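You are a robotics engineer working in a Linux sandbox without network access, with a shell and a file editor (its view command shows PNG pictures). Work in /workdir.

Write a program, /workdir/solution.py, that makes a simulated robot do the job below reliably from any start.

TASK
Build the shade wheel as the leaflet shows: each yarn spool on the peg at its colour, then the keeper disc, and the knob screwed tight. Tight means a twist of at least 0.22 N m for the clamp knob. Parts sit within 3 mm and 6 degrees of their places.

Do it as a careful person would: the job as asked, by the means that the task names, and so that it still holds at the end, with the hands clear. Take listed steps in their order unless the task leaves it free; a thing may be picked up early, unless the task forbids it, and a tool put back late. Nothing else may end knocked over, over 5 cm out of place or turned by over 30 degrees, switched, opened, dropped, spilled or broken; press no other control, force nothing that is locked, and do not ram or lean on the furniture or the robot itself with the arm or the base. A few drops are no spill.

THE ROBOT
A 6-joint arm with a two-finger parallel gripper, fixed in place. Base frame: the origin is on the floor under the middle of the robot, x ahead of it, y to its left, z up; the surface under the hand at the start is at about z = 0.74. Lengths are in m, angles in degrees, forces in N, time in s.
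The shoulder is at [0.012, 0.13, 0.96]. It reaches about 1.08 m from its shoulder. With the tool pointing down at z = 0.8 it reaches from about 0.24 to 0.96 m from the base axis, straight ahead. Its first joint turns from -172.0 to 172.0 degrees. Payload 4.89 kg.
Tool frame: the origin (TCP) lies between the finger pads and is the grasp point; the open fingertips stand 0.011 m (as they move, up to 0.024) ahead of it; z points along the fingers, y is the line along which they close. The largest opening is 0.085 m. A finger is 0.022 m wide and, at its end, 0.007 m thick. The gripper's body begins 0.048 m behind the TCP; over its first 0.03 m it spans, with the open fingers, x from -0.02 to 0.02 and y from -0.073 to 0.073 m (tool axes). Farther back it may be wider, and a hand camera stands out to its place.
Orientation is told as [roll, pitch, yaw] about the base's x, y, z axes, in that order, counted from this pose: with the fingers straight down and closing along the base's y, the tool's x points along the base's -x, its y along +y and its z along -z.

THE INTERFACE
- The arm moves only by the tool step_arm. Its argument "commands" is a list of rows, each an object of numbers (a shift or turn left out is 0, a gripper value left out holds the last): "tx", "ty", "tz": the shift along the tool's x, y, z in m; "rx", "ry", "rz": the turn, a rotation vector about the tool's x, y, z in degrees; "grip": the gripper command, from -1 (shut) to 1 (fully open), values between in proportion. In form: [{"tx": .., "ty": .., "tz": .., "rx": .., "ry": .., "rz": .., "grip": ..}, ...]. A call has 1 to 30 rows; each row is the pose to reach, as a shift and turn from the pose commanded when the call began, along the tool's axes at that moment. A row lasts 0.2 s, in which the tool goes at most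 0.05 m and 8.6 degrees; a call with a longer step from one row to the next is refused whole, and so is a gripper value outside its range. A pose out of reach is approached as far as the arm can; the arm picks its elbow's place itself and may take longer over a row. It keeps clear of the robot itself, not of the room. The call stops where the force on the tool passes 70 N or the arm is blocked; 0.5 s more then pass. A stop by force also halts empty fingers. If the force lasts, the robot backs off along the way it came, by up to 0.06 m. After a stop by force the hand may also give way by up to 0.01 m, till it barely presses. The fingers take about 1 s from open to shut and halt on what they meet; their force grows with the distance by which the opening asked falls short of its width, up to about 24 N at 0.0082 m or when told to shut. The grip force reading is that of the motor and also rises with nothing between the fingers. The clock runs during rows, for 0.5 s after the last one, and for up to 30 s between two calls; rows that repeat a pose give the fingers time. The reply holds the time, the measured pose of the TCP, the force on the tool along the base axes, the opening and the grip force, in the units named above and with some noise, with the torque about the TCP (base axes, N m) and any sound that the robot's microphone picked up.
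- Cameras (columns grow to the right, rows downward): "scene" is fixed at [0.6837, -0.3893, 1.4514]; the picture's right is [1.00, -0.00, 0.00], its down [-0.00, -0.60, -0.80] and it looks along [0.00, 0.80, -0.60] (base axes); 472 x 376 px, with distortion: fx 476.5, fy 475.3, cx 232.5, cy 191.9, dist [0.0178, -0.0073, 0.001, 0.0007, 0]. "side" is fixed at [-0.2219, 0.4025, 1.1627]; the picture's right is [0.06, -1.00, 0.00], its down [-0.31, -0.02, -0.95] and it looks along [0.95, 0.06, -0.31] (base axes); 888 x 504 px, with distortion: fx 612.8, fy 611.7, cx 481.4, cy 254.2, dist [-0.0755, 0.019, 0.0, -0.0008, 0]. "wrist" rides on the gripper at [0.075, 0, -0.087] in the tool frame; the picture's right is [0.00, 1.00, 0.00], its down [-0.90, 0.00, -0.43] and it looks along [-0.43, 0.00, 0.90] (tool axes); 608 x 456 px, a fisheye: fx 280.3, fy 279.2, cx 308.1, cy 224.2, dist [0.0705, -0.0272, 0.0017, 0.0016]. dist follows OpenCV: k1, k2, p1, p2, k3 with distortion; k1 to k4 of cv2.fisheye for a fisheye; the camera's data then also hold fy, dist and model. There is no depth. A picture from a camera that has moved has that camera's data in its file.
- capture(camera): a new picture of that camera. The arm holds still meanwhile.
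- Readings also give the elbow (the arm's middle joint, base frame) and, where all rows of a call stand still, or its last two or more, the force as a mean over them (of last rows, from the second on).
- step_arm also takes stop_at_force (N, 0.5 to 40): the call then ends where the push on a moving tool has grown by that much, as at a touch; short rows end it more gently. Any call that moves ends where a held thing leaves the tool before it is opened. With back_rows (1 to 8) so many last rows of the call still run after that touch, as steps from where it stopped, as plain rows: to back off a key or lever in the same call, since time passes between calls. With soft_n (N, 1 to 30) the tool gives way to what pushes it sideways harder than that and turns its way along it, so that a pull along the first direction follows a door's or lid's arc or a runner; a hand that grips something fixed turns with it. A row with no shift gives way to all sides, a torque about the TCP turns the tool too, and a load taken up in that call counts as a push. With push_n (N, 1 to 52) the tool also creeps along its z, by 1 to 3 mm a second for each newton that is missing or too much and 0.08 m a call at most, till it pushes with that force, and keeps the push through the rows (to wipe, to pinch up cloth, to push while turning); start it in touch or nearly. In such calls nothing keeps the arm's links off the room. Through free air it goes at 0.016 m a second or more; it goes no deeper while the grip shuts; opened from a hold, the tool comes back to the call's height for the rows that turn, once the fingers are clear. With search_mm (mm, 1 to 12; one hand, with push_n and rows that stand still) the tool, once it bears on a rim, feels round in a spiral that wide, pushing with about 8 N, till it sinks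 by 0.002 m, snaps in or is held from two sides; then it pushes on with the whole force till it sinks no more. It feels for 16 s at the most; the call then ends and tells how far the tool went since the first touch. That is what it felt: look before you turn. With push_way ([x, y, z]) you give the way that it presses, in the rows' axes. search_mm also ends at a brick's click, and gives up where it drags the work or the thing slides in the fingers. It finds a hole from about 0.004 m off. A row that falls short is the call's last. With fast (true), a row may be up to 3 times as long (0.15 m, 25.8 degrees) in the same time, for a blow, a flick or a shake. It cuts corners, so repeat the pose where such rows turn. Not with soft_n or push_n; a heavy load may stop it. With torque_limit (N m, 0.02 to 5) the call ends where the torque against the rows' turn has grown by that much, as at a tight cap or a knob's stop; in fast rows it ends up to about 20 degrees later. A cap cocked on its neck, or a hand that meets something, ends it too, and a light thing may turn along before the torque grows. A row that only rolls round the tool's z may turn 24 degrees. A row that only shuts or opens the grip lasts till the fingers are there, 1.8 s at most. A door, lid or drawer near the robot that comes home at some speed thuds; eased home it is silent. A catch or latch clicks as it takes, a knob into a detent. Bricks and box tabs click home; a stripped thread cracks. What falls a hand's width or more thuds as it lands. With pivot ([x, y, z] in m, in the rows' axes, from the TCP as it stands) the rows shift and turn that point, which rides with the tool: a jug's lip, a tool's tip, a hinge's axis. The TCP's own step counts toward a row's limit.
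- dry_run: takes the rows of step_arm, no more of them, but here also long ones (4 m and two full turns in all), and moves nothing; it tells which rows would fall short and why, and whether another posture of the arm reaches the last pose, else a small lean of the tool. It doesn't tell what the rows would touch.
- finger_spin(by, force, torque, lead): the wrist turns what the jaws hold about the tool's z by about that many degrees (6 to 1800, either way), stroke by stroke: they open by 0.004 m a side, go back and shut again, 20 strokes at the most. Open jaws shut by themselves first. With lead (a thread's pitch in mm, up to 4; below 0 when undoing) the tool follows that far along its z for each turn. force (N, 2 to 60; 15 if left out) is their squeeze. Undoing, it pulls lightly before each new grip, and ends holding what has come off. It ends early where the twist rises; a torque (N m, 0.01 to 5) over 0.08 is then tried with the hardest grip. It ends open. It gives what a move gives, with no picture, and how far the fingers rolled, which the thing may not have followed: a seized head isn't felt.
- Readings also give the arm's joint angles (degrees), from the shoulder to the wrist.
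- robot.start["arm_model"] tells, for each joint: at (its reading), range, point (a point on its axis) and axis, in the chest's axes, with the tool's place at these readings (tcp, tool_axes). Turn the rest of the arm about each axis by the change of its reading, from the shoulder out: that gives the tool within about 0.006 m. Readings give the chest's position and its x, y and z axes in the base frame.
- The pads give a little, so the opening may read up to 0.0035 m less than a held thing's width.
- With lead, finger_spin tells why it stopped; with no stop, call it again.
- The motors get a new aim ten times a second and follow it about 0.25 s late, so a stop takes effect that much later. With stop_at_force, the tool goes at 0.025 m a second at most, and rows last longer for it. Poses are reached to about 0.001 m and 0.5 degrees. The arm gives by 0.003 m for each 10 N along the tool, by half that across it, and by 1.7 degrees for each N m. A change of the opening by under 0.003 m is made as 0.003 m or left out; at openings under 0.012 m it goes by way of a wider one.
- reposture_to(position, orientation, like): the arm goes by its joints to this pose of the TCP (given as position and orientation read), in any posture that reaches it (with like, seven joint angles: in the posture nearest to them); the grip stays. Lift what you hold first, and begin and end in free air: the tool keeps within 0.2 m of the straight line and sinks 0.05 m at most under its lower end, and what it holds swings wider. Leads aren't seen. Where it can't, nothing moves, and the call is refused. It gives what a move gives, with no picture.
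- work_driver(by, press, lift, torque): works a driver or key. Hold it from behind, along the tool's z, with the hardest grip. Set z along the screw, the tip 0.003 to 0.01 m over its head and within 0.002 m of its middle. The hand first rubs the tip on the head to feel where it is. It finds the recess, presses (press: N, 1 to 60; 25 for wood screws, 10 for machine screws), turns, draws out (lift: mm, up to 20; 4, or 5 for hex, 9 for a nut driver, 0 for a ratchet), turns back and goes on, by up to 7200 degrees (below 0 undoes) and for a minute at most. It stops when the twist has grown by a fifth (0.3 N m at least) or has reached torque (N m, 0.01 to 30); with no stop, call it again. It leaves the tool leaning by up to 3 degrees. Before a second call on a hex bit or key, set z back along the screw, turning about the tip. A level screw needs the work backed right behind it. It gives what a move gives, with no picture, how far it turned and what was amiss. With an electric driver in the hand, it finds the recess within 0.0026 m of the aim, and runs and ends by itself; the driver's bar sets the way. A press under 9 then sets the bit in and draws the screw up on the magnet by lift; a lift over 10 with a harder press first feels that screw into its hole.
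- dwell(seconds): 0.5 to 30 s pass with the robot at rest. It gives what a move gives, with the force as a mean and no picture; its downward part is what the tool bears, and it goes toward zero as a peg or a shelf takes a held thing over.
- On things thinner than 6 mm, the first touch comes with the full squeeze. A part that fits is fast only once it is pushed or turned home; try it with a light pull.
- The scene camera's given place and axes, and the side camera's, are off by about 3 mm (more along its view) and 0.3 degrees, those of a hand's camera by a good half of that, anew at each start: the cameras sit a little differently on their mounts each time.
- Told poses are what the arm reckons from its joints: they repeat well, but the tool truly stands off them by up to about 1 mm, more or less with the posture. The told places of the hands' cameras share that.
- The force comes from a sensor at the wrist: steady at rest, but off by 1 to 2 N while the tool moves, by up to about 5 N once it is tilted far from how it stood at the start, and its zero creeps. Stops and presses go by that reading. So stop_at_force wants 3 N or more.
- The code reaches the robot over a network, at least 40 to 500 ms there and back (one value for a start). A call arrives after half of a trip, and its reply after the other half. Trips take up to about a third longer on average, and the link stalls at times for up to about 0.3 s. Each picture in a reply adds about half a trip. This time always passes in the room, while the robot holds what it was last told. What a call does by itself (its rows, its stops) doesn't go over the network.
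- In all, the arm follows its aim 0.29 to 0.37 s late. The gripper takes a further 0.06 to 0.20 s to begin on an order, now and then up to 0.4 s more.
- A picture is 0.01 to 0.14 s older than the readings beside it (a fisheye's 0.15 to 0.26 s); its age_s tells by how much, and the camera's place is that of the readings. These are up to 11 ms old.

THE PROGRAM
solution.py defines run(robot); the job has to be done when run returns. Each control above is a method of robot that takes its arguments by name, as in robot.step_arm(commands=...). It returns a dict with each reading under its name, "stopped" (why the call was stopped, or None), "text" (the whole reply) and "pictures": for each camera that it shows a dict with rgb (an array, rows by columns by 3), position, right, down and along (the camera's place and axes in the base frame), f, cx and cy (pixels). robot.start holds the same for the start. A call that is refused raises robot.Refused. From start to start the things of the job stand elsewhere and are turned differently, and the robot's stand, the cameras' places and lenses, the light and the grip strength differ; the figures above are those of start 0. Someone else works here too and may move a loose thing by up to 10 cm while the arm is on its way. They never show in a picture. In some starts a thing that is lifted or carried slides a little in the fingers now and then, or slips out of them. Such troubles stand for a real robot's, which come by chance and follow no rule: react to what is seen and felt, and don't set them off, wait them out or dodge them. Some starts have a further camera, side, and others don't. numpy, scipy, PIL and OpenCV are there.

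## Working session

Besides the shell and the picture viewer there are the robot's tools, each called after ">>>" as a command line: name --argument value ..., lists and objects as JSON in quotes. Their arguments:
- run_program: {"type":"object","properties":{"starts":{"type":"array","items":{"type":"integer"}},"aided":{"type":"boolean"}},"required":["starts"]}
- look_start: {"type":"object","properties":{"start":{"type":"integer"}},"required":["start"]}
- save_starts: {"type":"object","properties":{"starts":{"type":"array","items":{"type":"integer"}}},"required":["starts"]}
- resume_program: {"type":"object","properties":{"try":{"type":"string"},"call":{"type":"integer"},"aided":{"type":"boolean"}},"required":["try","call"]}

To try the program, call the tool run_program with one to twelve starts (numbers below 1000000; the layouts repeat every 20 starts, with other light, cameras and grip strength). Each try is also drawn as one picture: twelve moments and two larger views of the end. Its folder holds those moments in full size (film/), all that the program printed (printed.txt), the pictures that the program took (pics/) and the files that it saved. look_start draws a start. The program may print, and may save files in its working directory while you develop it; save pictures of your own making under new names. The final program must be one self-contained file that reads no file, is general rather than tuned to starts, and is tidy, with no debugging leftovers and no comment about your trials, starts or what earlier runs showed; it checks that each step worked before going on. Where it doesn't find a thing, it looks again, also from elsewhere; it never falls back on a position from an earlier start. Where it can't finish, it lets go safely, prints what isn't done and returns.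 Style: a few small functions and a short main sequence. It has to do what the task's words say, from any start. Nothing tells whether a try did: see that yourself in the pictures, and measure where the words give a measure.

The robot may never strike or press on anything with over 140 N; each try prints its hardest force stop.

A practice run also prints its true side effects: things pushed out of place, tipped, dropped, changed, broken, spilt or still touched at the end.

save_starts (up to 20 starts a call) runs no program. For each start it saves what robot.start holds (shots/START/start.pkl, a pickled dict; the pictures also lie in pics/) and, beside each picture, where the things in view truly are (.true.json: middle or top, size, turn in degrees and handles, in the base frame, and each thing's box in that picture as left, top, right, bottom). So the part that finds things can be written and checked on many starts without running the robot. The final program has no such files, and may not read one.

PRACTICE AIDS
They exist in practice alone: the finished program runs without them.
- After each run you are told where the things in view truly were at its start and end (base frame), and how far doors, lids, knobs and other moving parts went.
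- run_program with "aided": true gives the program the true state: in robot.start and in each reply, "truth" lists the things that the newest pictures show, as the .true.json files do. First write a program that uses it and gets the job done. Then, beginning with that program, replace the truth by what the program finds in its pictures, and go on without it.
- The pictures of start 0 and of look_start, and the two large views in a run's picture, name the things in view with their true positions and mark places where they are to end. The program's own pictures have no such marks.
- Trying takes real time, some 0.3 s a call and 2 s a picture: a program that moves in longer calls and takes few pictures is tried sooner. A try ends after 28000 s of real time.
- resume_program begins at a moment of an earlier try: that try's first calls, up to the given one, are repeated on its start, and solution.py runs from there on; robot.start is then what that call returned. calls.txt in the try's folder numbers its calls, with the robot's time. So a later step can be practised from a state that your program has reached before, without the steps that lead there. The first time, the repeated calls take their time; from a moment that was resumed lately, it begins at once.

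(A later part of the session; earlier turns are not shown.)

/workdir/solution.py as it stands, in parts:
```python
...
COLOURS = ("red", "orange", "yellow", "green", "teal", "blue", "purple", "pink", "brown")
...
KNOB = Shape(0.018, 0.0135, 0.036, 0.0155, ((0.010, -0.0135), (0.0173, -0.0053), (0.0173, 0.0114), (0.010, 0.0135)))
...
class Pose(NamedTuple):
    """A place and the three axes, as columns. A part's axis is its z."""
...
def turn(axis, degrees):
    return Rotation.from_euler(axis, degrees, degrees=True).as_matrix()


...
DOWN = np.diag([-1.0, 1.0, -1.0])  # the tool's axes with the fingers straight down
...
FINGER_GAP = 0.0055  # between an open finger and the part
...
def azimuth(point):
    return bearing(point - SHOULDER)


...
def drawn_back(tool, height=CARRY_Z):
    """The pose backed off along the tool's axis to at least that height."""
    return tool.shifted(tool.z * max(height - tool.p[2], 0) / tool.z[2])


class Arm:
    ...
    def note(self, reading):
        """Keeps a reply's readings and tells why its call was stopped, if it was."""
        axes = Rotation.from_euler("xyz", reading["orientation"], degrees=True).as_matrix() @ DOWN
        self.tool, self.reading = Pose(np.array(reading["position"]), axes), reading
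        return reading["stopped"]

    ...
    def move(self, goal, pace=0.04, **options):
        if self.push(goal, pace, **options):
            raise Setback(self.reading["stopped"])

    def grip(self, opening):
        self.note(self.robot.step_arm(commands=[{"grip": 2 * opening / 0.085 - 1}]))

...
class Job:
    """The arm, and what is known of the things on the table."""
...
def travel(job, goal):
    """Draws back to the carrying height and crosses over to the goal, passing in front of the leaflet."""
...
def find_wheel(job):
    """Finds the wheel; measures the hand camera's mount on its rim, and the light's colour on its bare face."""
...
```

>>> run_program --starts '[330,331,332,333,334,335,336,337,338,339]'

```text
start 330: the program ran to its end; ended at 852 s after 432 calls; force stops 0; side effects: none; picture: runs/029_start330/film.png
truly, at the start (base frame, m): wheel base middle [0.52, 0.471, 0.803], turned -45.0 degrees; red yarn spool middle [0.194, 0.456, 0.762], turned -51.0 degrees; orange yarn spool middle [0.601, 0.204, 0.771], turned 89.0 degrees; yellow yarn spool middle [0.323, 0.739, 0.771], turned 163.0 degrees; green yarn spool middle [0.432, 0.228, 0.757], turned 134.0 degrees; teal yarn spool middle [0.151, 0.612, 0.771], turned 81.0 degrees; blue yarn spool middle [0.426, 0.672, 0.771], turned -172.0 degrees; purple yarn spool middle [0.612, 0.309, 0.771], turned 53.0 degrees; pink yarn spool middle [0.281, 0.672, 0.771], turned 75.0 degrees; brown yarn spool middle [0.383, 0.554, 0.771], turned -121.0 degrees; keeper disc middle [0.762, 0.238, 0.76], turned 42.0 degrees; clamp knob middle [0.685, 0.419, 0.762], turned 132.0 degrees; tie-dyed t-shirt middle [0.092, 0.795, 0.772], its own corners (two of the hem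, then the upper outer ends) [[0.033, 0.848, 0.741], [0.09, 0.802, 0.741], [0.057, 0.691, 0.741], [0.108, 0.888, 0.741]], the middle of its top edge [0.135, 0.719, 0.745], 21% lying open
truly, at the end (base frame, m): wheel base middle [0.52, 0.471, 0.803], turned -45.0 degrees; red yarn spool middle [0.471, 0.421, 0.795], turned -21.0 degrees; orange yarn spool middle [0.514, 0.401, 0.795], turned 63.0 degrees; yellow yarn spool middle [0.56, 0.413, 0.795], turned 128.0 degrees; green yarn spool middle [0.588, 0.453, 0.795], turned 43.0 degrees; teal yarn spool middle [0.583, 0.5, 0.795], turned 82.0 degrees; blue yarn spool middle [0.55, 0.534, 0.795], turned -104.0 degrees; purple yarn spool middle [0.502, 0.538, 0.795], turned 37.0 degrees; pink yarn spool middle [0.462, 0.511, 0.795], turned 62.0 degrees; brown yarn spool middle [0.45, 0.464, 0.795], turned -133.0 degrees; keeper disc middle [0.521, 0.47, 0.83], turned 68.0 degrees; clamp knob middle [0.52, 0.471, 0.855], turned 127.0 degrees; yarn board middle [0.499, 0.45, 0.744], turned -45.0 degrees; shade wheel leaflet middle [0.689, 0.64, 0.873], turned -45.0 degrees
The shade wheel is built and its knob is tight.

start 331: the program ran to its end; ended at 869 s after 402 calls; force stops 0; side effects: none; picture: runs/029_start331/film.png
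truly, at the start (base frame, m): wheel base middle [0.556, 0.436, 0.803], turned -45.0 degrees; red yarn spool middle [0.33, 0.52, 0.771], turned -43.0 degrees; orange yarn spool middle [0.684, 0.138, 0.771], turned -113.0 degrees; yellow yarn spool middle [0.351, 0.723, 0.771], turned -117.0 degrees; green yarn spool middle [0.5, 0.237, 0.771], turned 32.0 degrees; teal yarn spool middle [0.24, 0.557, 0.771], turned 167.0 degrees; blue yarn spool middle [0.458, 0.649, 0.771], turned 28.0 degrees; purple yarn spool middle [0.66, 0.272, 0.771], turned -78.0 degrees; pink yarn spool middle [0.268, 0.622, 0.771], turned -104.0 degrees; brown yarn spool middle [0.395, 0.506, 0.771], turned 40.0 degrees; keeper disc middle [0.796, 0.228, 0.76], turned 147.0 degrees; clamp knob middle [0.723, 0.337, 0.762], turned -160.0 degrees
truly, at the end (base frame, m): wheel base middle [0.555, 0.435, 0.803], turned -45.0 degrees; red yarn spool middle [0.506, 0.386, 0.795], turned -90.0 degrees; orange yarn spool middle [0.549, 0.365, 0.795], turned -135.0 degrees; yellow yarn spool middle [0.595, 0.378, 0.795], turned -150.0 degrees; green yarn spool middle [0.622, 0.417, 0.795], turned 54.0 degrees; teal yarn spool middle [0.618, 0.465, 0.795], turned -177.0 degrees; blue yarn spool middle [0.585, 0.499, 0.795], turned -67.0 degrees; purple yarn spool middle [0.537, 0.504, 0.795], turned -90.0 degrees; pink yarn spool middle [0.498, 0.476, 0.795], turned -124.0 degrees; brown yarn spool middle [0.486, 0.43, 0.795], turned 81.0 degrees; keeper disc middle [0.556, 0.435, 0.83], turned 156.0 degrees; clamp knob middle [0.555, 0.435, 0.855], turned -172.0 degrees; yarn board middle [0.535, 0.414, 0.744], turned -45.0 degrees; shade wheel leaflet middle [0.733, 0.604, 0.873], turned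 -46.0 degrees
blue: stopped in row 6: the held thing left the tool; the commanded pose is now the measured one
The shade wheel is built and its knob is tight.

start 332: the program ran to its end; ended at 823 s after 432 calls; force stops 0; side effects: none; picture: runs/029_start332/film.png
truly, at the start (base frame, m): wheel base middle [0.614, 0.418, 0.803], turned -135.0 degrees; red yarn spool middle [0.4, 0.512, 0.771], turned -44.0 degrees; orange yarn spool middle [0.756, 0.17, 0.771], turned -71.0 degrees; yellow yarn spool middle [0.556, 0.819, 0.757], turned 143.0 degrees; green yarn spool middle [0.655, 0.221, 0.771], turned 163.0 degrees; teal yarn spool middle [0.329, 0.629, 0.771], turned -6.0 degrees; blue yarn spool middle [0.59, 0.675, 0.771], turned -143.0 degrees; purple yarn spool middle [0.768, 0.322, 0.771], turned 135.0 degrees; pink yarn spool middle [0.384, 0.668, 0.771], turned -88.0 degrees; brown yarn spool middle [0.527, 0.583, 0.771], turned -103.0 degrees; keeper disc middle [0.876, 0.258, 0.76], turned -16.0 degrees; clamp knob middle [0.812, 0.38, 0.762], turned 80.0 degrees
truly, at the end (base frame, m): wheel base middle [0.614, 0.418, 0.803], turned -135.0 degrees; red yarn spool middle [0.564, 0.467, 0.795], turned -49.0 degrees; orange yarn spool middle [0.544, 0.424, 0.795], turned -33.0 degrees; yellow yarn spool middle [0.557, 0.377, 0.795], turned -138.0 degrees; green yarn spool middle [0.596, 0.35, 0.795], turned 127.0 degrees; teal yarn spool middle [0.644, 0.354, 0.795], turned -51.0 degrees; blue yarn spool middle [0.678, 0.388, 0.795], turned -159.0 degrees; purple yarn spool middle [0.681, 0.437, 0.795], turned -179.0 degrees; pink yarn spool middle [0.654, 0.476, 0.795], turned -35.0 degrees; brown yarn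 spool middle [0.608, 0.488, 0.795], turned -151.0 degrees; keeper disc middle [0.614, 0.418, 0.83], turned 15.0 degrees; clamp knob middle [0.614, 0.418, 0.855], turned 74.0 degrees; yarn board middle [0.641, 0.45, 0.744], turned -45.0 degrees; shade wheel leaflet middle [0.831, 0.64, 0.873], turned -45.0 degrees
The shade wheel is built and its knob is tight.

start 333: the program ran to its end; ended at 728 s after 386 calls; force stops 0; side effects: none; picture: runs/029_start333/film.png
truly, at the start (base frame, m): wheel base middle [0.626, 0.365, 0.803], turned -45.0 degrees; red yarn spool middle [0.378, 0.484, 0.771], turned 61.0 degrees; orange yarn spool middle [0.694, 0.134, 0.771], turned -175.0 degrees; yellow yarn spool middle [0.432, 0.695, 0.771], turned -68.0 degrees; green yarn spool middle [0.6, 0.159, 0.771], turned -84.0 degrees; teal yarn spool middle [0.248, 0.476, 0.771], turned -75.0 degrees; blue yarn spool middle [0.532, 0.513, 0.771], turned -116.0 degrees; purple yarn spool middle [0.733, 0.216, 0.771], turned 135.0 degrees; pink yarn spool middle [0.347, 0.579, 0.771], turned 95.0 degrees; brown yarn spool middle [0.461, 0.475, 0.771], turned -35.0 degrees; keeper disc middle [0.838, 0.146, 0.76], turned -125.0 degrees; clamp knob middle [0.815, 0.32, 0.762], turned -37.0 degrees; tie-dyed t-shirt middle [0.198, 0.689, 0.772], its own corners (two of the hem, then the upper outer ends) [[0.139, 0.742, 0.741], [0.196, 0.696, 0.741], [0.163, 0.584, 0.741], [0.214, 0.782, 0.741]], the middle of its top edge [0.241, 0.613, 0.745], 21% lying open; yarn board middle [0.605, 0.344, 0.744], turned -45.0 degrees
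truly, at the end (base frame, m): wheel base middle [0.626, 0.365, 0.803], turned -45.0 degrees; red yarn spool middle [0.577, 0.315, 0.795], turned -13.0 degrees; orange yarn spool middle [0.62, 0.296, 0.795], turned 173.0 degrees; yellow yarn spool middle [0.666, 0.307, 0.795], turned -98.0 degrees; green yarn spool middle [0.694, 0.347, 0.795], turned -57.0 degrees; teal yarn spool middle [0.689, 0.394, 0.795], turned -53.0 degrees; blue yarn spool middle [0.656, 0.428, 0.795], turned 173.0 degrees; purple yarn spool middle [0.608, 0.433, 0.795], turned 131.0 degrees; pink yarn spool middle [0.569, 0.405, 0.795], turned 57.0 degrees; brown yarn spool middle [0.557, 0.359, 0.795], turned 8.0 degrees; keeper disc middle [0.625, 0.365, 0.83], turned -104.0 degrees; clamp knob middle [0.626, 0.365, 0.855], turned -45.0 degrees; yarn board middle [0.605, 0.344, 0.744], turned -45.0 degrees; shade wheel leaflet middle [0.816, 0.532, 0.873], turned -45.0 degrees
The shade wheel is built and its knob is tight.

start 334: the program ran to its end; ended at 745 s after 402 calls; force stops 0; side effects: none; picture: runs/029_start334/film.png
truly, at the start (base frame, m): wheel base middle [0.621, 0.412, 0.803], turned 44.0 degrees; red yarn spool middle [0.42, 0.421, 0.771], turned 111.0 degrees; orange yarn spool middle [0.723, 0.145, 0.771], turned -171.0 degrees; yellow yarn spool middle [0.515, 0.663, 0.771], turned 68.0 degrees; green yarn spool middle [0.658, 0.173, 0.771], turned 26.0 degrees; teal yarn spool middle [0.337, 0.46, 0.771], turned -15.0 degrees; blue yarn spool middle [0.59, 0.605, 0.771], turned 155.0 degrees; purple yarn spool middle [0.768, 0.252, 0.771], turned 135.0 degrees; pink yarn spool middle [0.475, 0.587, 0.771], turned -140.0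 degrees; brown yarn spool middle [0.506, 0.513, 0.771], turned 135.0 degrees; keeper disc middle [0.911, 0.2, 0.76], turned -133.0 degrees; clamp knob middle [0.841, 0.363, 0.762], turned -41.0 degrees; yarn board middle [0.641, 0.379, 0.744], turned -45.0 degrees
truly, at the end (base frame, m): wheel base middle [0.621, 0.412, 0.803], turned 44.0 degrees; red yarn spool middle [0.669, 0.362, 0.795], turned 77.0 degrees; orange yarn spool middle [0.69, 0.404, 0.795], turned -134.0 degrees; yellow yarn spool middle [0.679, 0.45, 0.795], turned 109.0 degrees; green yarn spool middle [0.64, 0.479, 0.795], turned -3.0 degrees; teal yarn spool middle [0.592, 0.475, 0.795], turned -53.0 degrees; blue yarn spool middle [0.558, 0.442, 0.795], turned 140.0 degrees; purple yarn spool middle [0.553, 0.394, 0.795], turned -172.0 degrees; pink yarn spool middle [0.579, 0.355, 0.795], turned -81.0 degrees; brown yarn spool middle [0.625, 0.342, 0.795], turned 29.0 degrees; keeper disc middle [0.621, 0.412, 0.83], turned -112.0 degrees; clamp knob middle [0.621, 0.412, 0.855], turned -53.0 degrees; yarn board middle [0.641, 0.379, 0.744], turned -45.0 degrees; shade wheel leaflet middle [0.831, 0.569, 0.873], turned -45.0 degrees
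teal: stopped in row 5: the held thing left the tool; the commanded pose is now the measured one
The shade wheel is built and its knob is tight.

start 335: the program ran to its end; ended at 867 s after 386 calls; force stops 0; side effects: none; picture: runs/029_start335/film.png
truly, at the start (base frame, m): wheel base middle [0.586, -0.222, 0.803], turned -90.0 degrees; red yarn spool middle [0.528, 0.035, 0.771], turned -48.0 degrees; orange yarn spool middle [0.426, -0.441, 0.762], turned 146.0 degrees; yellow yarn spool middle [0.693, 0.171, 0.771], turned -55.0 degrees; green yarn spool middle [0.531, -0.365, 0.771], turned 90.0 degrees; teal yarn spool middle [0.476, 0.143, 0.771], turned -91.0 degrees; blue yarn spool middle [0.755, 0.03, 0.771], turned -91.0 degrees; purple yarn spool middle [0.606, -0.372, 0.771], turned -160.0 degrees; pink yarn spool middle [0.614, 0.121, 0.771], turned 67.0 degrees; brown yarn spool middle [0.653, 0.03, 0.771], turned -113.0 degrees; keeper disc middle [0.671, -0.485, 0.76], turned 90.0 degrees; clamp knob middle [0.716, -0.365, 0.762], turned 90.0 degrees; tie-dyed t-shirt middle [0.577, 0.347, 0.772], its own corners (two of the hem, then the upper outer ends) [[0.573, 0.426, 0.741], [0.581, 0.354, 0.741], [0.479, 0.298, 0.741], [0.654, 0.402, 0.741]], the middle of its top edge [0.554, 0.263, 0.745], 21% lying open; yarn board middle [0.621, -0.185, 0.744], turned -90.0 degrees
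truly, at the end (base frame, m): wheel base middle [0.586, -0.222, 0.803], turned -90.0 degrees; red yarn spool middle [0.516, -0.222, 0.795], turned -116.0 degrees; orange yarn spool middle [0.532, -0.267, 0.795], turned 147.0 degrees; yellow yarn spool middle [0.574, -0.291, 0.795], turned -115.0 degrees; green yarn spool middle [0.621, -0.283, 0.795], turned 47.0 degrees; teal yarn spool middle [0.652, -0.246, 0.795], turned -71.0 degrees; blue yarn spool middle [0.651, -0.198, 0.795], turned -164.0 degrees; purple yarn spool middle [0.621, -0.161, 0.795], turned -129.0 degrees; pink yarn spool middle [0.573, -0.154, 0.795], turned 38.0 degrees; brown yarn spool middle [0.532, -0.177, 0.795], turned -68.0 degrees; keeper disc middle [0.586, -0.222, 0.83], turned 110.0 degrees; clamp knob middle [0.586, -0.222, 0.855], turned 72.0 degrees; yarn board middle [0.621, -0.185, 0.744], turned -90.0 degrees; shade wheel leaflet middle [0.89, -0.185, 0.873], turned -90.0 degrees
The shade wheel is built and its knob is tight.

start 336: the program ran to its end; ended at 806 s after 399 calls; force stops 0; side effects: none; picture: runs/029_start336/film.png
truly, at the start (base frame, m): wheel base middle [0.651, -0.085, 0.803], turned -90.0 degrees; red yarn spool middle [0.469, 0.132, 0.771], turned -128.0 degrees; orange yarn spool middle [0.557, -0.34, 0.771], turned -124.0 degrees; yellow yarn spool middle [0.757, 0.274, 0.771], turned -69.0 degrees; green yarn spool middle [0.48, -0.166, 0.771], turned -130.0 degrees; teal yarn spool middle [0.49, 0.273, 0.771], turned -111.0 degrees; blue yarn spool middle [0.734, 0.067, 0.771], turned -143.0 degrees; purple yarn spool middle [0.577, -0.262, 0.771], turned 163.0 degrees; pink yarn spool middle [0.6, 0.238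, 0.771], turned 136.0 degrees; brown yarn spool middle [0.631, 0.133, 0.771], turned -175.0 degrees; keeper disc middle [0.671, -0.385, 0.76], turned 90.0 degrees; clamp knob middle [0.748, -0.233, 0.762], turned 127.0 degrees; yarn board middle [0.621, -0.085, 0.744], turned -90.0 degrees; shade wheel leaflet middle [0.892, -0.08, 0.873], turned -90.0 degrees
truly, at the end (base frame, m): wheel base middle [0.651, -0.085, 0.803], turned -90.0 degrees; red yarn spool middle [0.581, -0.085, 0.795], turned 149.0 degrees; orange yarn spool middle [0.597, -0.129, 0.795], turned -140.0 degrees; yellow yarn spool middle [0.639, -0.153, 0.795], turned -97.0 degrees; green yarn spool middle [0.686, -0.146, 0.795], turned -104.0 degrees; teal yarn spool middle [0.716, -0.109, 0.795], turned -105.0 degrees; blue yarn spool middle [0.717, -0.061, 0.795], turned 139.0 degrees; purple yarn spool middle [0.685, -0.024, 0.795], turned 157.0 degrees; pink yarn spool middle [0.639, -0.016, 0.795], turned 91.0 degrees; brown yarn spool middle [0.598, -0.04, 0.795], turned -141.0 degrees; keeper disc middle [0.651, -0.085, 0.83], turned 102.0 degrees; clamp knob middle [0.651, -0.085, 0.855], turned 124.0 degrees; yarn board middle [0.621, -0.085, 0.744], turned -90.0 degrees; shade wheel leaflet middle [0.892, -0.08, 0.873], turned -90.0 degrees
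brown: it has moved
The shade wheel is built and its knob is tight.

start 337: the program ran to its end; ended at 1111 s after 491 calls; force stops 0; side effects: none; picture: runs/029_start337/film.png
truly, at the start (base frame, m): wheel base middle [0.733, 0.4, 0.803], turned -45.0 degrees; red yarn spool middle [0.45, 0.433, 0.771], turned -171.0 degrees; orange yarn spool middle [0.799, 0.134, 0.771], turned -147.0 degrees; yellow yarn spool middle [0.578, 0.618, 0.771], turned -134.0 degrees; green yarn spool middle [0.682, 0.228, 0.771], turned -138.0 degrees; teal yarn spool middle [0.329, 0.469, 0.757], turned -42.0 degrees; blue yarn spool middle [0.646, 0.591, 0.771], turned 107.0 degrees; purple yarn spool middle [0.829, 0.283, 0.771], turned -36.0 degrees; pink yarn spool middle [0.47, 0.578, 0.771], turned 118.0 degrees; brown yarn spool middle [0.601, 0.492, 0.771], turned 9.0 degrees; keeper disc middle [0.959, 0.202, 0.76], turned 135.0 degrees; clamp knob middle [0.935, 0.342, 0.762], turned -135.0 degrees; tie-dyed t-shirt middle [0.304, 0.724, 0.772], its own corners (two of the hem, then the upper outer ends) [[0.245, 0.777, 0.741], [0.302, 0.732, 0.741], [0.269, 0.62, 0.741], [0.32, 0.817, 0.741]], the middle of its top edge [0.347, 0.649, 0.745], 21% lying open
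truly, at the end (base frame, m): wheel base middle [0.733, 0.4, 0.803], turned -45.0 degrees; red yarn spool middle [0.682, 0.35, 0.795], turned 129.0 degrees; orange yarn spool middle [0.726, 0.33, 0.795], turned -160.0 degrees; yellow yarn spool middle [0.772, 0.342, 0.795], turned -159.0 degrees; green yarn spool middle [0.8, 0.382, 0.795], turned -113.0 degrees; teal yarn spool middle [0.796, 0.429, 0.795], turned 170.0 degrees; blue yarn spool middle [0.762, 0.464, 0.795], turned 33.0 degrees; purple yarn spool middle [0.715, 0.468, 0.795], turned 12.0 degrees; pink yarn spool middle [0.675, 0.441, 0.795], turned 84.0 degrees; brown yarn spool middle [0.663, 0.394, 0.795], turned 104.0 degrees; keeper disc middle [0.733, 0.401, 0.83], turned 147.0 degrees; clamp knob middle [0.733, 0.4, 0.855], turned -144.0 degrees; yarn board middle [0.711, 0.379, 0.744], turned -45.0 degrees; shade wheel leaflet middle [0.903, 0.576, 0.873], turned -45.0 degrees
orange: it has moved
The shade wheel is built and its knob is tight.

start 338: the program ran to its end; ended at 845 s after 451 calls; force stops 0; side effects: none; picture: runs/029_start338/film.png
truly, at the start (base frame, m): wheel base middle [0.672, 0.477, 0.803], turned -47.0 degrees; red yarn spool middle [0.328, 0.411, 0.762], turned -163.0 degrees; orange yarn spool middle [0.788, 0.175, 0.771], turned -156.0 degrees; yellow yarn spool middle [0.452, 0.766, 0.771], turned 30.0 degrees; green yarn spool middle [0.629, 0.169, 0.757], turned 141.0 degrees; teal yarn spool middle [0.293, 0.611, 0.771], turned -34.0 degrees; blue yarn spool middle [0.57, 0.648, 0.771], turned 135.0 degrees; purple yarn spool middle [0.768, 0.322, 0.771], turned 135.0 degrees; pink yarn spool middle [0.388, 0.699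, 0.771], turned 16.0 degrees; brown yarn spool middle [0.458, 0.58, 0.771], turned 0.0 degrees; keeper disc middle [0.888, 0.273, 0.76], turned 135.0 degrees; clamp knob middle [0.837, 0.425, 0.762], turned 173.0 degrees
truly, at the end (base frame, m): wheel base middle [0.672, 0.477, 0.803], turned -46.0 degrees; red yarn spool middle [0.622, 0.429, 0.795], turned 125.0 degrees; orange yarn spool middle [0.664, 0.407, 0.795], turned -174.0 degrees; yellow yarn spool middle [0.711, 0.419, 0.795], turned 2.0 degrees; green yarn spool middle [0.74, 0.457, 0.795], turned -64.0 degrees; teal yarn spool middle [0.737, 0.505, 0.795], turned -23.0 degrees; blue yarn spool middle [0.704, 0.54, 0.795], turned 56.0 degrees; purple yarn spool middle [0.656, 0.545, 0.795], turned 120.0 degrees; pink yarn spool middle [0.616, 0.519, 0.795], turned -29.0 degrees; brown yarn spool middle [0.602, 0.473, 0.795], turned 37.0 degrees; keeper disc middle [0.673, 0.477, 0.83], turned 147.0 degrees; clamp knob middle [0.672, 0.477, 0.855], turned 168.0 degrees; yarn board middle [0.641, 0.45, 0.744], turned -45.0 degrees; shade wheel leaflet middle [0.831, 0.64, 0.873], turned -45.0 degrees
The shade wheel is built and its knob is tight.

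start 339: the program ran to its end; ended at 788 s after 400 calls; force stops 0; side effects: none; picture: runs/029_start339/film.png
truly, at the start (base frame, m): wheel base middle [0.614, 0.394, 0.803], turned 124.0 degrees; red yarn spool middle [0.408, 0.45, 0.771], turned 14.0 degrees; orange yarn spool middle [0.74, 0.11, 0.771], turned -90.0 degrees; yellow yarn spool middle [0.439, 0.685, 0.771], turned 3.0 degrees; green yarn spool middle [0.665, 0.148, 0.771], turned 160.0 degrees; teal yarn spool middle [0.345, 0.535, 0.771], turned -37.0 degrees; blue yarn spool middle [0.582, 0.61, 0.771], turned -14.0 degrees; purple yarn spool middle [0.742, 0.259, 0.771], turned -105.0 degrees; pink yarn spool middle [0.369, 0.643, 0.771], turned 44.0 degrees; brown yarn spool middle [0.503, 0.512, 0.771], turned 135.0 degrees; keeper disc middle [0.886, 0.202, 0.76], turned 135.0 degrees; clamp knob middle [0.821, 0.342, 0.762], turned -8.0 degrees; yarn board middle [0.637, 0.378, 0.744], turned -45.0 degrees
truly, at the end (base frame, m): wheel base middle [0.614, 0.394, 0.803], turned 124.0 degrees; red yarn spool middle [0.672, 0.433, 0.795], turned 56.0 degrees; orange yarn spool middle [0.633, 0.461, 0.795], turned -114.0 degrees; yellow yarn spool middle [0.586, 0.458, 0.795], turned -33.0 degrees; green yarn spool middle [0.551, 0.425, 0.795], turned -178.0 degrees; teal yarn spool middle [0.546, 0.378, 0.795], turned -27.0 degrees; blue yarn spool middle [0.573, 0.337, 0.795], turned 52.0 degrees; purple yarn spool middle [0.618, 0.324, 0.795], turned -119.0 degrees; pink yarn spool middle [0.663, 0.343, 0.795], turned -3.0 degrees; brown yarn spool middle [0.683, 0.386, 0.795], turned 125.0 degrees; keeper disc middle [0.614, 0.395, 0.83], turned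 156.0 degrees; clamp knob middle [0.614, 0.394, 0.855], turned -12.0 degrees; yarn board middle [0.637, 0.378, 0.744], turned -45.0 degrees; shade wheel leaflet middle [0.84, 0.573, 0.873], turned -45.0 degrees
purple: the fingers missed it
The shade wheel is built and its knob is tight.
```

View /workdir/runs/029_start331/film.png

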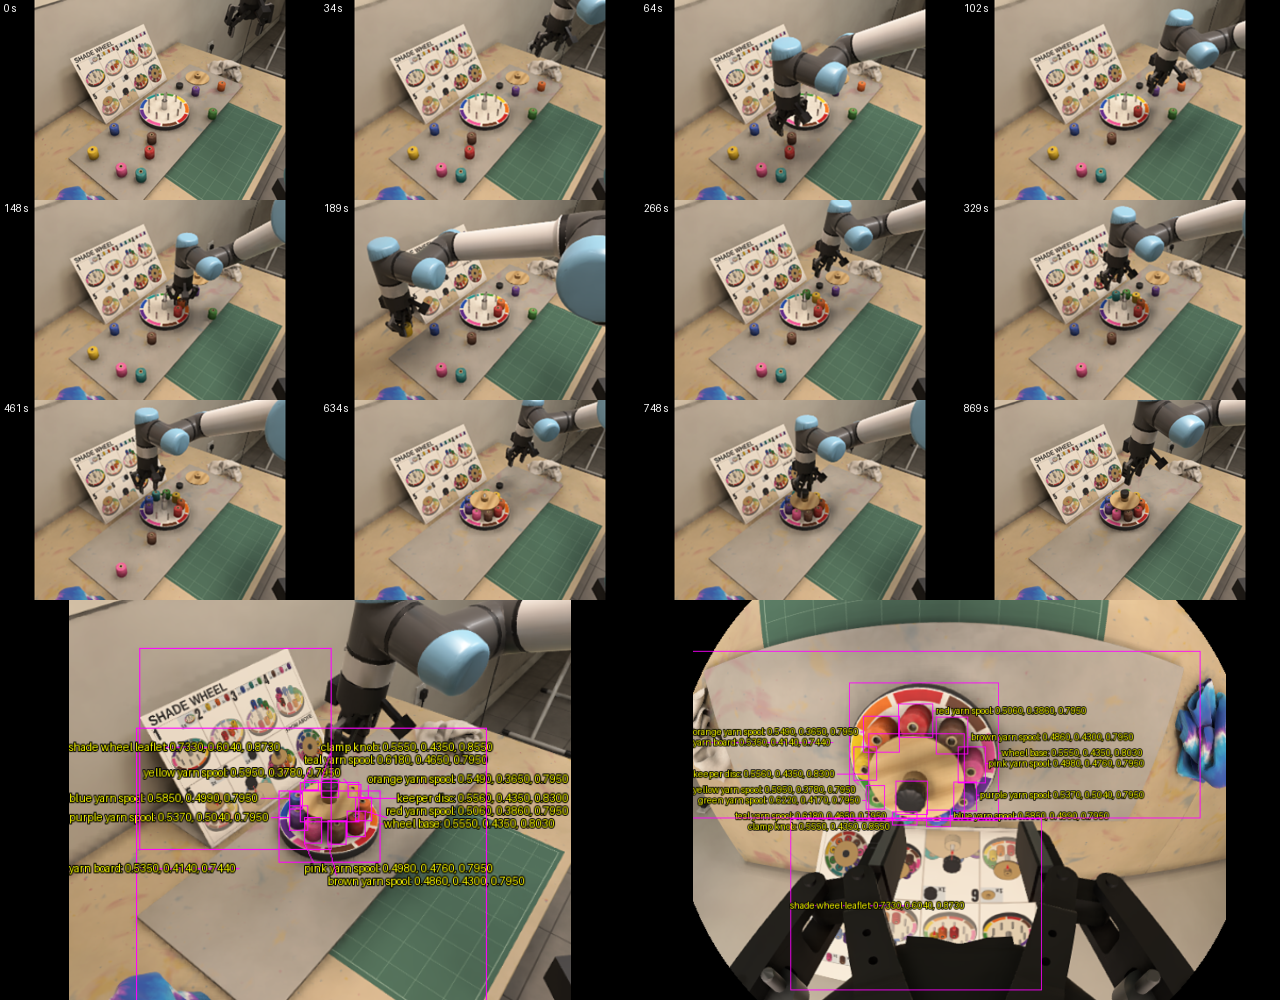

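```bash
cd /workdir && ls runs/029_start331 runs/029_start331/film && tail -12 runs/029_start331/calls.txt | cut -c1-260 && grep -n "finger_spin" runs/029_start33*/calls.txt | cut -c1-330
```

```text
runs/029_start331:
calls.txt
film
film.png
pics
printed.txt
solution.py

runs/029_start331/film:
00_0s.png
01_34s.png
02_64s.png
03_102s.png
04_148s.png
05_189s.png
06_266s.png
07_329s.png
08_461s.png
09_634s.png
10_748s.png
11_869s.png
391 803.9 s finger_spin
392 855.8 s finger_spin
393 857.4 s step_arm
394 858.8 s step_arm
395 860.3 s step_arm
396 861.7 s dwell
397 862.0 s capture
398 863.8 s step_arm
399 865.1 s dwell
400 865.5 s capture
401 867.1 s step_arm
402 868.5 s step_arm
runs/029_start330/calls.txt:420:420 732.7 s finger_spin
runs/029_start330/calls.txt:421:421 788.0 s finger_spin
runs/029_start330/calls.txt:422:422 840.6 s finger_spin
runs/029_start331/calls.txt:390:390 748.4 s finger_spin
runs/029_start331/calls.txt:391:391 803.9 s finger_spin
runs/029_start331/calls.txt:392:392 855.8 s finger_spin
runs/029_start332/calls.txt:420:420 696.4 s finger_spin
runs/029_start332/calls.txt:421:421 750.1 s finger_spin
runs/029_start332/calls.txt:422:422 812.0 s finger_spin
runs/029_start333/calls.txt:374:374 605.2 s finger_spin
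runs/029_start333/calls.txt:375:375 662.1 s finger_spin
runs/029_start333/calls.txt:376:376 718.2 s finger_spin
runs/029_start334/calls.txt:390:390 627.7 s finger_spin
runs/029_start334/calls.txt:391:391 682.3 s finger_spin
runs/029_start334/calls.txt:392:392 734.7 s finger_spin
runs/029_start335/calls.txt:374:374 741.2 s finger_spin
runs/029_start335/calls.txt:375:375 798.1 s finger_spin
runs/029_start335/calls.txt:376:376 853.2 s finger_spin
runs/029_start336/calls.txt:387:387 683.5 s finger_spin
runs/029_start336/calls.txt:388:388 740.1 s finger_spin
runs/029_start336/calls.txt:389:389 794.0 s finger_spin
runs/029_start337/calls.txt:479:479 984.5 s finger_spin
runs/029_start337/calls.txt:480:480 1041.7 s finger_spin
runs/029_start337/calls.txt:481:481 1095.8 s finger_spin
runs/029_start338/calls.txt:439:439 725.5 s finger_spin
runs/029_start338/calls.txt:440:440 781.5 s finger_spin
runs/029_start338/calls.txt:441:441 834.1 s finger_spin
runs/029_start339/calls.txt:388:388 668.6 s finger_spin
runs/029_start339/calls.txt:389:389 724.4 s finger_spin
runs/029_start339/calls.txt:390:390 777.2 s finger_spin
```

```bash
cd /workdir && cat > probe_tight.py <<'EOF'


def run(robot):
    job = Job(robot)
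    job.seated = list(COLOURS) + ["disc"]
    arm = job.arm
    find_wheel(job)
    seat = job.seat("knob")
    place = np.append(job.wheel.p[:2], seat.p[2] + KNOB.grip_back)
    tool = Pose(place, turn("z", azimuth(place)) @ DOWN)
    arm.grip(KNOB.grip_width + 2 * FINGER_GAP)
    travel(job, drawn_back(tool))
    arm.move(tool, pace=0.005, stop_at_force=7)
    arm.grip(0)
    zero = robot.dwell(seconds=1.0)
    print("held", zero["grip_width"], zero["moment"], zero["orientation"])
    for k in range(16):
        robot.step_arm(commands=[{"rz": 0.5}])
        r = robot.dwell(seconds=0.6)
        mz = r["moment"][2] - zero["moment"][2]
        print(k, "yaw", round(r["orientation"][2] - zero["orientation"][2], 2), "Mz", round(mz, 3))
        if abs(mz) > 0.27:
            break
    arm.note(robot.dwell(seconds=0.5))
    arm.grip(0.06)
    arm.move(drawn_back(arm.tool), pace=0.02)
EOF
cat final_v3.py probe_tight.py > solution.py && python -c "import ast;ast.parse(open('solution.py').read())" && echo ok
```

```text
ok
```

>>> resume_program --try "029_start333" --call 386

```text
start 333: the program ran to its end; ended at 779 s after 37 calls; force stops 0; side effects: none; picture: runs/030_start333/film.png
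truly, at the start (base frame, m): wheel base middle [0.626, 0.365, 0.803], turned -45.0 degrees; red yarn spool middle [0.378, 0.484, 0.771], turned 61.0 degrees; orange yarn spool middle [0.694, 0.134, 0.771], turned -175.0 degrees; yellow yarn spool middle [0.432, 0.695, 0.771], turned -68.0 degrees; green yarn spool middle [0.6, 0.159, 0.771], turned -84.0 degrees; teal yarn spool middle [0.248, 0.476, 0.771], turned -75.0 degrees; blue yarn spool middle [0.532, 0.513, 0.771], turned -116.0 degrees; purple yarn spool middle [0.733, 0.216, 0.771], turned 135.0 degrees; pink yarn spool middle [0.347, 0.579, 0.771], turned 95.0 degrees; brown yarn spool middle [0.461, 0.475, 0.771], turned -35.0 degrees; keeper disc middle [0.838, 0.146, 0.76], turned -125.0 degrees; clamp knob middle [0.815, 0.32, 0.762], turned -37.0 degrees; tie-dyed t-shirt middle [0.198, 0.689, 0.772], its own corners (two of the hem, then the upper outer ends) [[0.139, 0.742, 0.741], [0.196, 0.696, 0.741], [0.163, 0.584, 0.741], [0.214, 0.782, 0.741]], the middle of its top edge [0.241, 0.613, 0.745], 21% lying open; yarn board middle [0.605, 0.344, 0.744], turned -45.0 degrees
truly, at the end (base frame, m): wheel base middle [0.627, 0.365, 0.803], turned -45.0 degrees; red yarn spool middle [0.577, 0.315, 0.795], turned -13.0 degrees; orange yarn spool middle [0.62, 0.296, 0.795], turned 173.0 degrees; yellow yarn spool middle [0.666, 0.307, 0.795], turned -98.0 degrees; green yarn spool middle [0.694, 0.347, 0.795], turned -57.0 degrees; teal yarn spool middle [0.689, 0.394, 0.795], turned -53.0 degrees; blue yarn spool middle [0.656, 0.428, 0.795], turned 173.0 degrees; purple yarn spool middle [0.608, 0.433, 0.795], turned 131.0 degrees; pink yarn spool middle [0.569, 0.406, 0.795], turned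 57.0 degrees; brown yarn spool middle [0.557, 0.359, 0.795], turned 8.0 degrees; keeper disc middle [0.626, 0.365, 0.83], turned -104.0 degrees; clamp knob middle [0.627, 0.365, 0.855], turned -46.0 degrees; yarn board middle [0.605, 0.344, 0.744], turned -45.0 degrees; shade wheel leaflet middle [0.816, 0.532, 0.873], turned -45.0 degrees
held 0.0355 [0.14, 0.3, -0.04] [0.1, 0.0, 32.7]
0 yaw -0.3 Mz 0.12
1 yaw -0.6 Mz 0.18
2 yaw -1.3 Mz 0.19
3 yaw -1.7 Mz 0.2
4 yaw -2.1 Mz 0.26
5 yaw -2.6 Mz 0.29
```

```bash
cd /workdir && python - <<'EOF'
s=open('probe_tight.py').read()
s=s.replace('range(16)','range(24)').replace('> 0.27','> 0.30').replace('zero["grip_width"], ','zero["grip_width"], zero["grip_force"], ')
open('probe_tight.py','w').write(s)
EOF
cat final_v3.py probe_tight.py > solution.py; tail -1 runs/029_start337/calls.txt; tail -1 runs/029_start336/calls.txt
```

```text
491 1110.8 s step_arm
399 805.7 s step_arm
```

>>> resume_program --try "029_start337" --call 491

```text
start 337: the program ran to its end; ended at 1234 s after 73 calls; force stops 0; side effects: none; picture: runs/031_start337/film.png
truly, at the start (base frame, m): wheel base middle [0.733, 0.4, 0.803], turned -45.0 degrees; red yarn spool middle [0.45, 0.433, 0.771], turned -171.0 degrees; orange yarn spool middle [0.799, 0.134, 0.771], turned -147.0 degrees; yellow yarn spool middle [0.578, 0.618, 0.771], turned -134.0 degrees; green yarn spool middle [0.682, 0.228, 0.771], turned -138.0 degrees; teal yarn spool middle [0.329, 0.469, 0.757], turned -42.0 degrees; blue yarn spool middle [0.646, 0.591, 0.771], turned 107.0 degrees; purple yarn spool middle [0.829, 0.283, 0.771], turned -36.0 degrees; pink yarn spool middle [0.47, 0.578, 0.771], turned 118.0 degrees; brown yarn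 spool middle [0.601, 0.492, 0.771], turned 9.0 degrees; keeper disc middle [0.959, 0.202, 0.76], turned 135.0 degrees; clamp knob middle [0.935, 0.342, 0.762], turned -135.0 degrees; tie-dyed t-shirt middle [0.304, 0.724, 0.772], its own corners (two of the hem, then the upper outer ends) [[0.245, 0.777, 0.741], [0.302, 0.732, 0.741], [0.269, 0.62, 0.741], [0.32, 0.817, 0.741]], the middle of its top edge [0.347, 0.649, 0.745], 21% lying open
truly, at the end (base frame, m): wheel base middle [0.733, 0.4, 0.803], turned -45.0 degrees; red yarn spool middle [0.682, 0.351, 0.795], turned 129.0 degrees; orange yarn spool middle [0.726, 0.33, 0.795], turned -161.0 degrees; yellow yarn spool middle [0.772, 0.342, 0.795], turned -160.0 degrees; green yarn spool middle [0.8, 0.382, 0.795], turned -113.0 degrees; teal yarn spool middle [0.796, 0.429, 0.795], turned 170.0 degrees; blue yarn spool middle [0.762, 0.464, 0.795], turned 33.0 degrees; purple yarn spool middle [0.715, 0.469, 0.795], turned 12.0 degrees; pink yarn spool middle [0.675, 0.441, 0.795], turned 84.0 degrees; brown yarn spool middle [0.663, 0.394, 0.795], turned 104.0 degrees; keeper disc middle [0.733, 0.401, 0.83], turned 147.0 degrees; clamp knob middle [0.733, 0.4, 0.855], turned -145.0 degrees; yarn board middle [0.711, 0.379, 0.744], turned -45.0 degrees; shade wheel leaflet middle [0.903, 0.576, 0.873], turned -45.0 degrees
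held 0.0357 35.8 [0.04, -0.01, -0.07] [-0.2, -0.1, 30.6]
0 yaw -0.4 Mz 0.12
1 yaw -0.8 Mz 0.08
2 yaw -1.2 Mz 0.11
3 yaw -1.6 Mz 0.16
4 yaw -2.1 Mz 0.07
5 yaw -2.6 Mz 0.07
6 yaw -3.0 Mz 0.02
7 yaw -3.6 Mz 0.18
8 yaw -4.3 Mz -0.04
9 yaw -4.9 Mz 0.13
10 yaw -5.4 Mz 0.02
11 yaw -6.0 Mz 0.06
12 yaw -6.1 Mz 0.08
13 yaw -6.6 Mz 0.16
14 yaw -7.1 Mz 0.16
15 yaw -7.7 Mz 0.1
16 yaw -8.2 Mz 0.23
17 yaw -8.7 Mz 0.14
18 yaw -9.2 Mz 0.22
19 yaw -9.6 Mz 0.03
20 yaw -10.2 Mz 0.18
21 yaw -10.6 Mz 0.06
22 yaw -11.1 Mz 0.04
23 yaw -11.7 Mz 0.06
```

>>> resume_program --try "029_start336" --call 399

```text
start 336: the program ran to its end; ended at 862 s after 37 calls; force stops 0; side effects: none; picture: runs/032_start336/film.png
truly, at the start (base frame, m): wheel base middle [0.651, -0.085, 0.803], turned -90.0 degrees; red yarn spool middle [0.469, 0.132, 0.771], turned -128.0 degrees; orange yarn spool middle [0.557, -0.34, 0.771], turned -124.0 degrees; yellow yarn spool middle [0.757, 0.274, 0.771], turned -69.0 degrees; green yarn spool middle [0.48, -0.166, 0.771], turned -130.0 degrees; teal yarn spool middle [0.49, 0.273, 0.771], turned -111.0 degrees; blue yarn spool middle [0.734, 0.067, 0.771], turned -143.0 degrees; purple yarn spool middle [0.577, -0.262, 0.771], turned 163.0 degrees; pink yarn spool middle [0.6, 0.238, 0.771], turned 136.0 degrees; brown yarn spool middle [0.631, 0.133, 0.771], turned -175.0 degrees; keeper disc middle [0.671, -0.385, 0.76], turned 90.0 degrees; clamp knob middle [0.748, -0.233, 0.762], turned 127.0 degrees; yarn board middle [0.621, -0.085, 0.744], turned -90.0 degrees; shade wheel leaflet middle [0.892, -0.08, 0.873], turned -90.0 degrees
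truly, at the end (base frame, m): wheel base middle [0.651, -0.085, 0.803], turned -90.0 degrees; red yarn spool middle [0.581, -0.085, 0.795], turned 149.0 degrees; orange yarn spool middle [0.597, -0.129, 0.795], turned -140.0 degrees; yellow yarn spool middle [0.639, -0.153, 0.795], turned -97.0 degrees; green yarn spool middle [0.686, -0.146, 0.795], turned -104.0 degrees; teal yarn spool middle [0.716, -0.109, 0.795], turned -105.0 degrees; blue yarn spool middle [0.717, -0.061, 0.795], turned 139.0 degrees; purple yarn spool middle [0.685, -0.024, 0.795], turned 157.0 degrees; pink yarn spool middle [0.639, -0.016, 0.795], turned 91.0 degrees; brown yarn spool middle [0.598, -0.04, 0.795], turned -141.0 degrees; keeper disc middle [0.651, -0.085, 0.83], turned 102.0 degrees; clamp knob middle [0.651, -0.085, 0.855], turned 122.0 degrees; yarn board middle [0.621, -0.085, 0.744], turned -90.0 degrees; shade wheel leaflet middle [0.892, -0.08, 0.873], turned -90.0 degrees
held 0.036 36.3 [0.25, -0.08, -0.11] [-0.2, 0.0, -7.9]
0 yaw -0.3 Mz 0.13
1 yaw -0.8 Mz 0.18
2 yaw -1.2 Mz 0.2
3 yaw -2.0 Mz 0.25
4 yaw -2.4 Mz 0.19
5 yaw -2.8 Mz 0.32
```

```bash
cd /workdir; grep -rh -i "torque asked" runs/*/printed.txt | sort | uniq -c | sort -rn | head -20 | cut -c1-500
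```

```text
      1 spin 465.6 [0.5141, 0.3972, 0.8741] [-1.0, -0.3, 17.1] [0.5, -0.2, 0.0] [0.04, 0.09, -0.01] 0.054 0.1 the twist at the wrist rose to the torque asked for {'mean force': [0.6, -0.06, 0.02], 'fingers rolled': 591.0, 'strokes': 6}
```

```bash
cd /workdir && python - <<'EOF'
s=open('probe_tight.py').read()
a=s.index('    for k in range(24):'); b=s.index('    arm.note(robot.dwell(seconds=0.5))')
s=s[:a]+'''    r = robot.step_arm(commands=[{"rz": 1.5 * k} for k in range(1, 21)], torque_limit=0.26)
    print("yaw", round(r["orientation"][2] - zero["orientation"][2], 2), r["moment"], r["ft_force"], r["grip_width"], r["stopped"])
    import cv2
    cv2.imwrite("held_knob.png", robot.capture(camera="wrist")["pictures"]["wrist"]["rgb"][..., ::-1])
'''+s[b:]
open('probe_tight2.py','w').write(s)
EOF
cat final_v3.py probe_tight2.py > solution.py
```

```text
(no output)
```

>>> resume_program --try "029_start337" --call 491

```text
start 337: the program ran to its end; ended at 1165 s after 27 calls; force stops 0; side effects: none; picture: runs/033_start337/film.png
truly, at the start (base frame, m): wheel base middle [0.733, 0.4, 0.803], turned -45.0 degrees; red yarn spool middle [0.45, 0.433, 0.771], turned -171.0 degrees; orange yarn spool middle [0.799, 0.134, 0.771], turned -147.0 degrees; yellow yarn spool middle [0.578, 0.618, 0.771], turned -134.0 degrees; green yarn spool middle [0.682, 0.228, 0.771], turned -138.0 degrees; teal yarn spool middle [0.329, 0.469, 0.757], turned -42.0 degrees; blue yarn spool middle [0.646, 0.591, 0.771], turned 107.0 degrees; purple yarn spool middle [0.829, 0.283, 0.771], turned -36.0 degrees; pink yarn spool middle [0.47, 0.578, 0.771], turned 118.0 degrees; brown yarn spool middle [0.601, 0.492, 0.771], turned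 9.0 degrees; keeper disc middle [0.959, 0.202, 0.76], turned 135.0 degrees; clamp knob middle [0.935, 0.342, 0.762], turned -135.0 degrees; tie-dyed t-shirt middle [0.304, 0.724, 0.772], its own corners (two of the hem, then the upper outer ends) [[0.245, 0.777, 0.741], [0.302, 0.732, 0.741], [0.269, 0.62, 0.741], [0.32, 0.817, 0.741]], the middle of its top edge [0.347, 0.649, 0.745], 21% lying open
truly, at the end (base frame, m): wheel base middle [0.733, 0.4, 0.803], turned -45.0 degrees; red yarn spool middle [0.682, 0.35, 0.795], turned 129.0 degrees; orange yarn spool middle [0.726, 0.33, 0.795], turned -160.0 degrees; yellow yarn spool middle [0.772, 0.342, 0.795], turned -159.0 degrees; green yarn spool middle [0.8, 0.382, 0.795], turned -113.0 degrees; teal yarn spool middle [0.796, 0.429, 0.795], turned 170.0 degrees; blue yarn spool middle [0.762, 0.464, 0.795], turned 33.0 degrees; purple yarn spool middle [0.715, 0.469, 0.795], turned 12.0 degrees; pink yarn spool middle [0.675, 0.441, 0.795], turned 84.0 degrees; brown yarn spool middle [0.663, 0.394, 0.795], turned 104.0 degrees; keeper disc middle [0.733, 0.401, 0.83], turned 147.0 degrees; clamp knob middle [0.733, 0.4, 0.855], turned -144.0 degrees; yarn board middle [0.711, 0.379, 0.744], turned -45.0 degrees; shade wheel leaflet middle [0.903, 0.576, 0.873], turned -45.0 degrees
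held 0.0357 36.2 [-0.09, -0.07, -0.04] [0.1, 0.0, 30.8]
yaw -12.6 [0.13, 0.06, -0.14] [0.7, -1.5, -0.3] 0.0357 stopped in row 10: the torque grew by the amount asked; the commanded pose is now the measured one
```

```bash
cd /workdir && cp final_v3.py solution.py && md5sum solution.py runs/029_start33*/solution.py runs/028_start30*/solution.py | cut -c1-32 | sort | uniq -c
python - <<'EOF'
import numpy as np
# true end places reported for starts 330-339: wheel (x, y, turn), nine spools, disc, knob
E={330:[(.52,.471,-45),(.471,.421),(.514,.401),(.56,.413),(.588,.453),(.583,.5),(.55,.534),(.502,.538),(.462,.511),(.45,.464),(.521,.47),(.52,.471)],
331:[(.555,.435,-45),(.506,.386),(.549,.365),(.595,.378),(.622,.417),(.618,.465),(.585,.499),(.537,.504),(.498,.476),(.486,.43),(.556,.435),(.555,.435)],
332:[(.614,.418,-135),(.564,.467),(.544,.424),(.557,.377),(.596,.35),(.644,.354),(.678,.388),(.681,.437),(.654,.476),(.608,.488),(.614,.418),(.614,.418)],
333:[(.626,.365,-45),(.577,.315),(.62,.296),(.666,.307),(.694,.347),(.689,.394),(.656,.428),(.608,.433),(.569,.405),(.557,.359),(.625,.365),(.626,.365)],
334:[(.621,.412,44),(.669,.362),(.69,.404),(.679,.45),(.64,.479),(.592,.475),(.558,.442),(.553,.394),(.579,.355),(.625,.342),(.621,.412),(.621,.412)],
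335:[(.586,-.222,-90),(.516,-.222),(.532,-.267),(.574,-.291),(.621,-.283),(.652,-.246),(.651,-.198),(.621,-.161),(.573,-.154),(.532,-.177),(.586,-.222),(.586,-.222)],
336:[(.651,-.085,-90),(.581,-.085),(.597,-.129),(.639,-.153),(.686,-.146),(.716,-.109),(.717,-.061),(.685,-.024),(.639,-.016),(.598,-.04),(.651,-.085),(.651,-.085)],
337:[(.733,.4,-45),(.682,.35),(.726,.33),(.772,.342),(.8,.382),(.796,.429),(.762,.464),(.715,.468),(.675,.441),(.663,.394),(.733,.401),(.733,.4)],
338:[(.672,.477,-46),(.622,.429),(.664,.407),(.711,.419),(.74,.457),(.737,.505),(.704,.54),(.656,.545),(.616,.519),(.602,.473),(.673,.477),(.672,.477)],
339:[(.614,.394,124),(.672,.433),(.633,.461),(.586,.458),(.551,.425),(.546,.378),(.573,.337),(.618,.324),(.663,.343),(.683,.386),(.614,.395),(.614,.394)]}
for s,v in E.items():
    c=np.array(v[0][:2]); a=np.radians(v[0][2]-90+40*np.arange(9))
    want=np.vstack([c+.07*np.c_[np.cos(a),np.sin(a)],c,c])
    print(s,'worst mm',round(1000*np.linalg.norm(np.array(v[1:])-want,axis=1).max(),1))
EOF
grep -n -E "open\(|imwrite|pickle|truth|TODO|debug" solution.py; python -m py_compile solution.py && echo compiles
```

```text
     21 edc5fad2c37bdae3e308fbbb4d77a12a
330 worst mm 1.4
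331 worst mm 1.4
332 worst mm 1.1
333 worst mm 1.0
334 worst mm 1.1
335 worst mm 1.3
336 worst mm 1.1
337 worst mm 1.6
338 worst mm 1.3
339 worst mm 1.0
compiles
```

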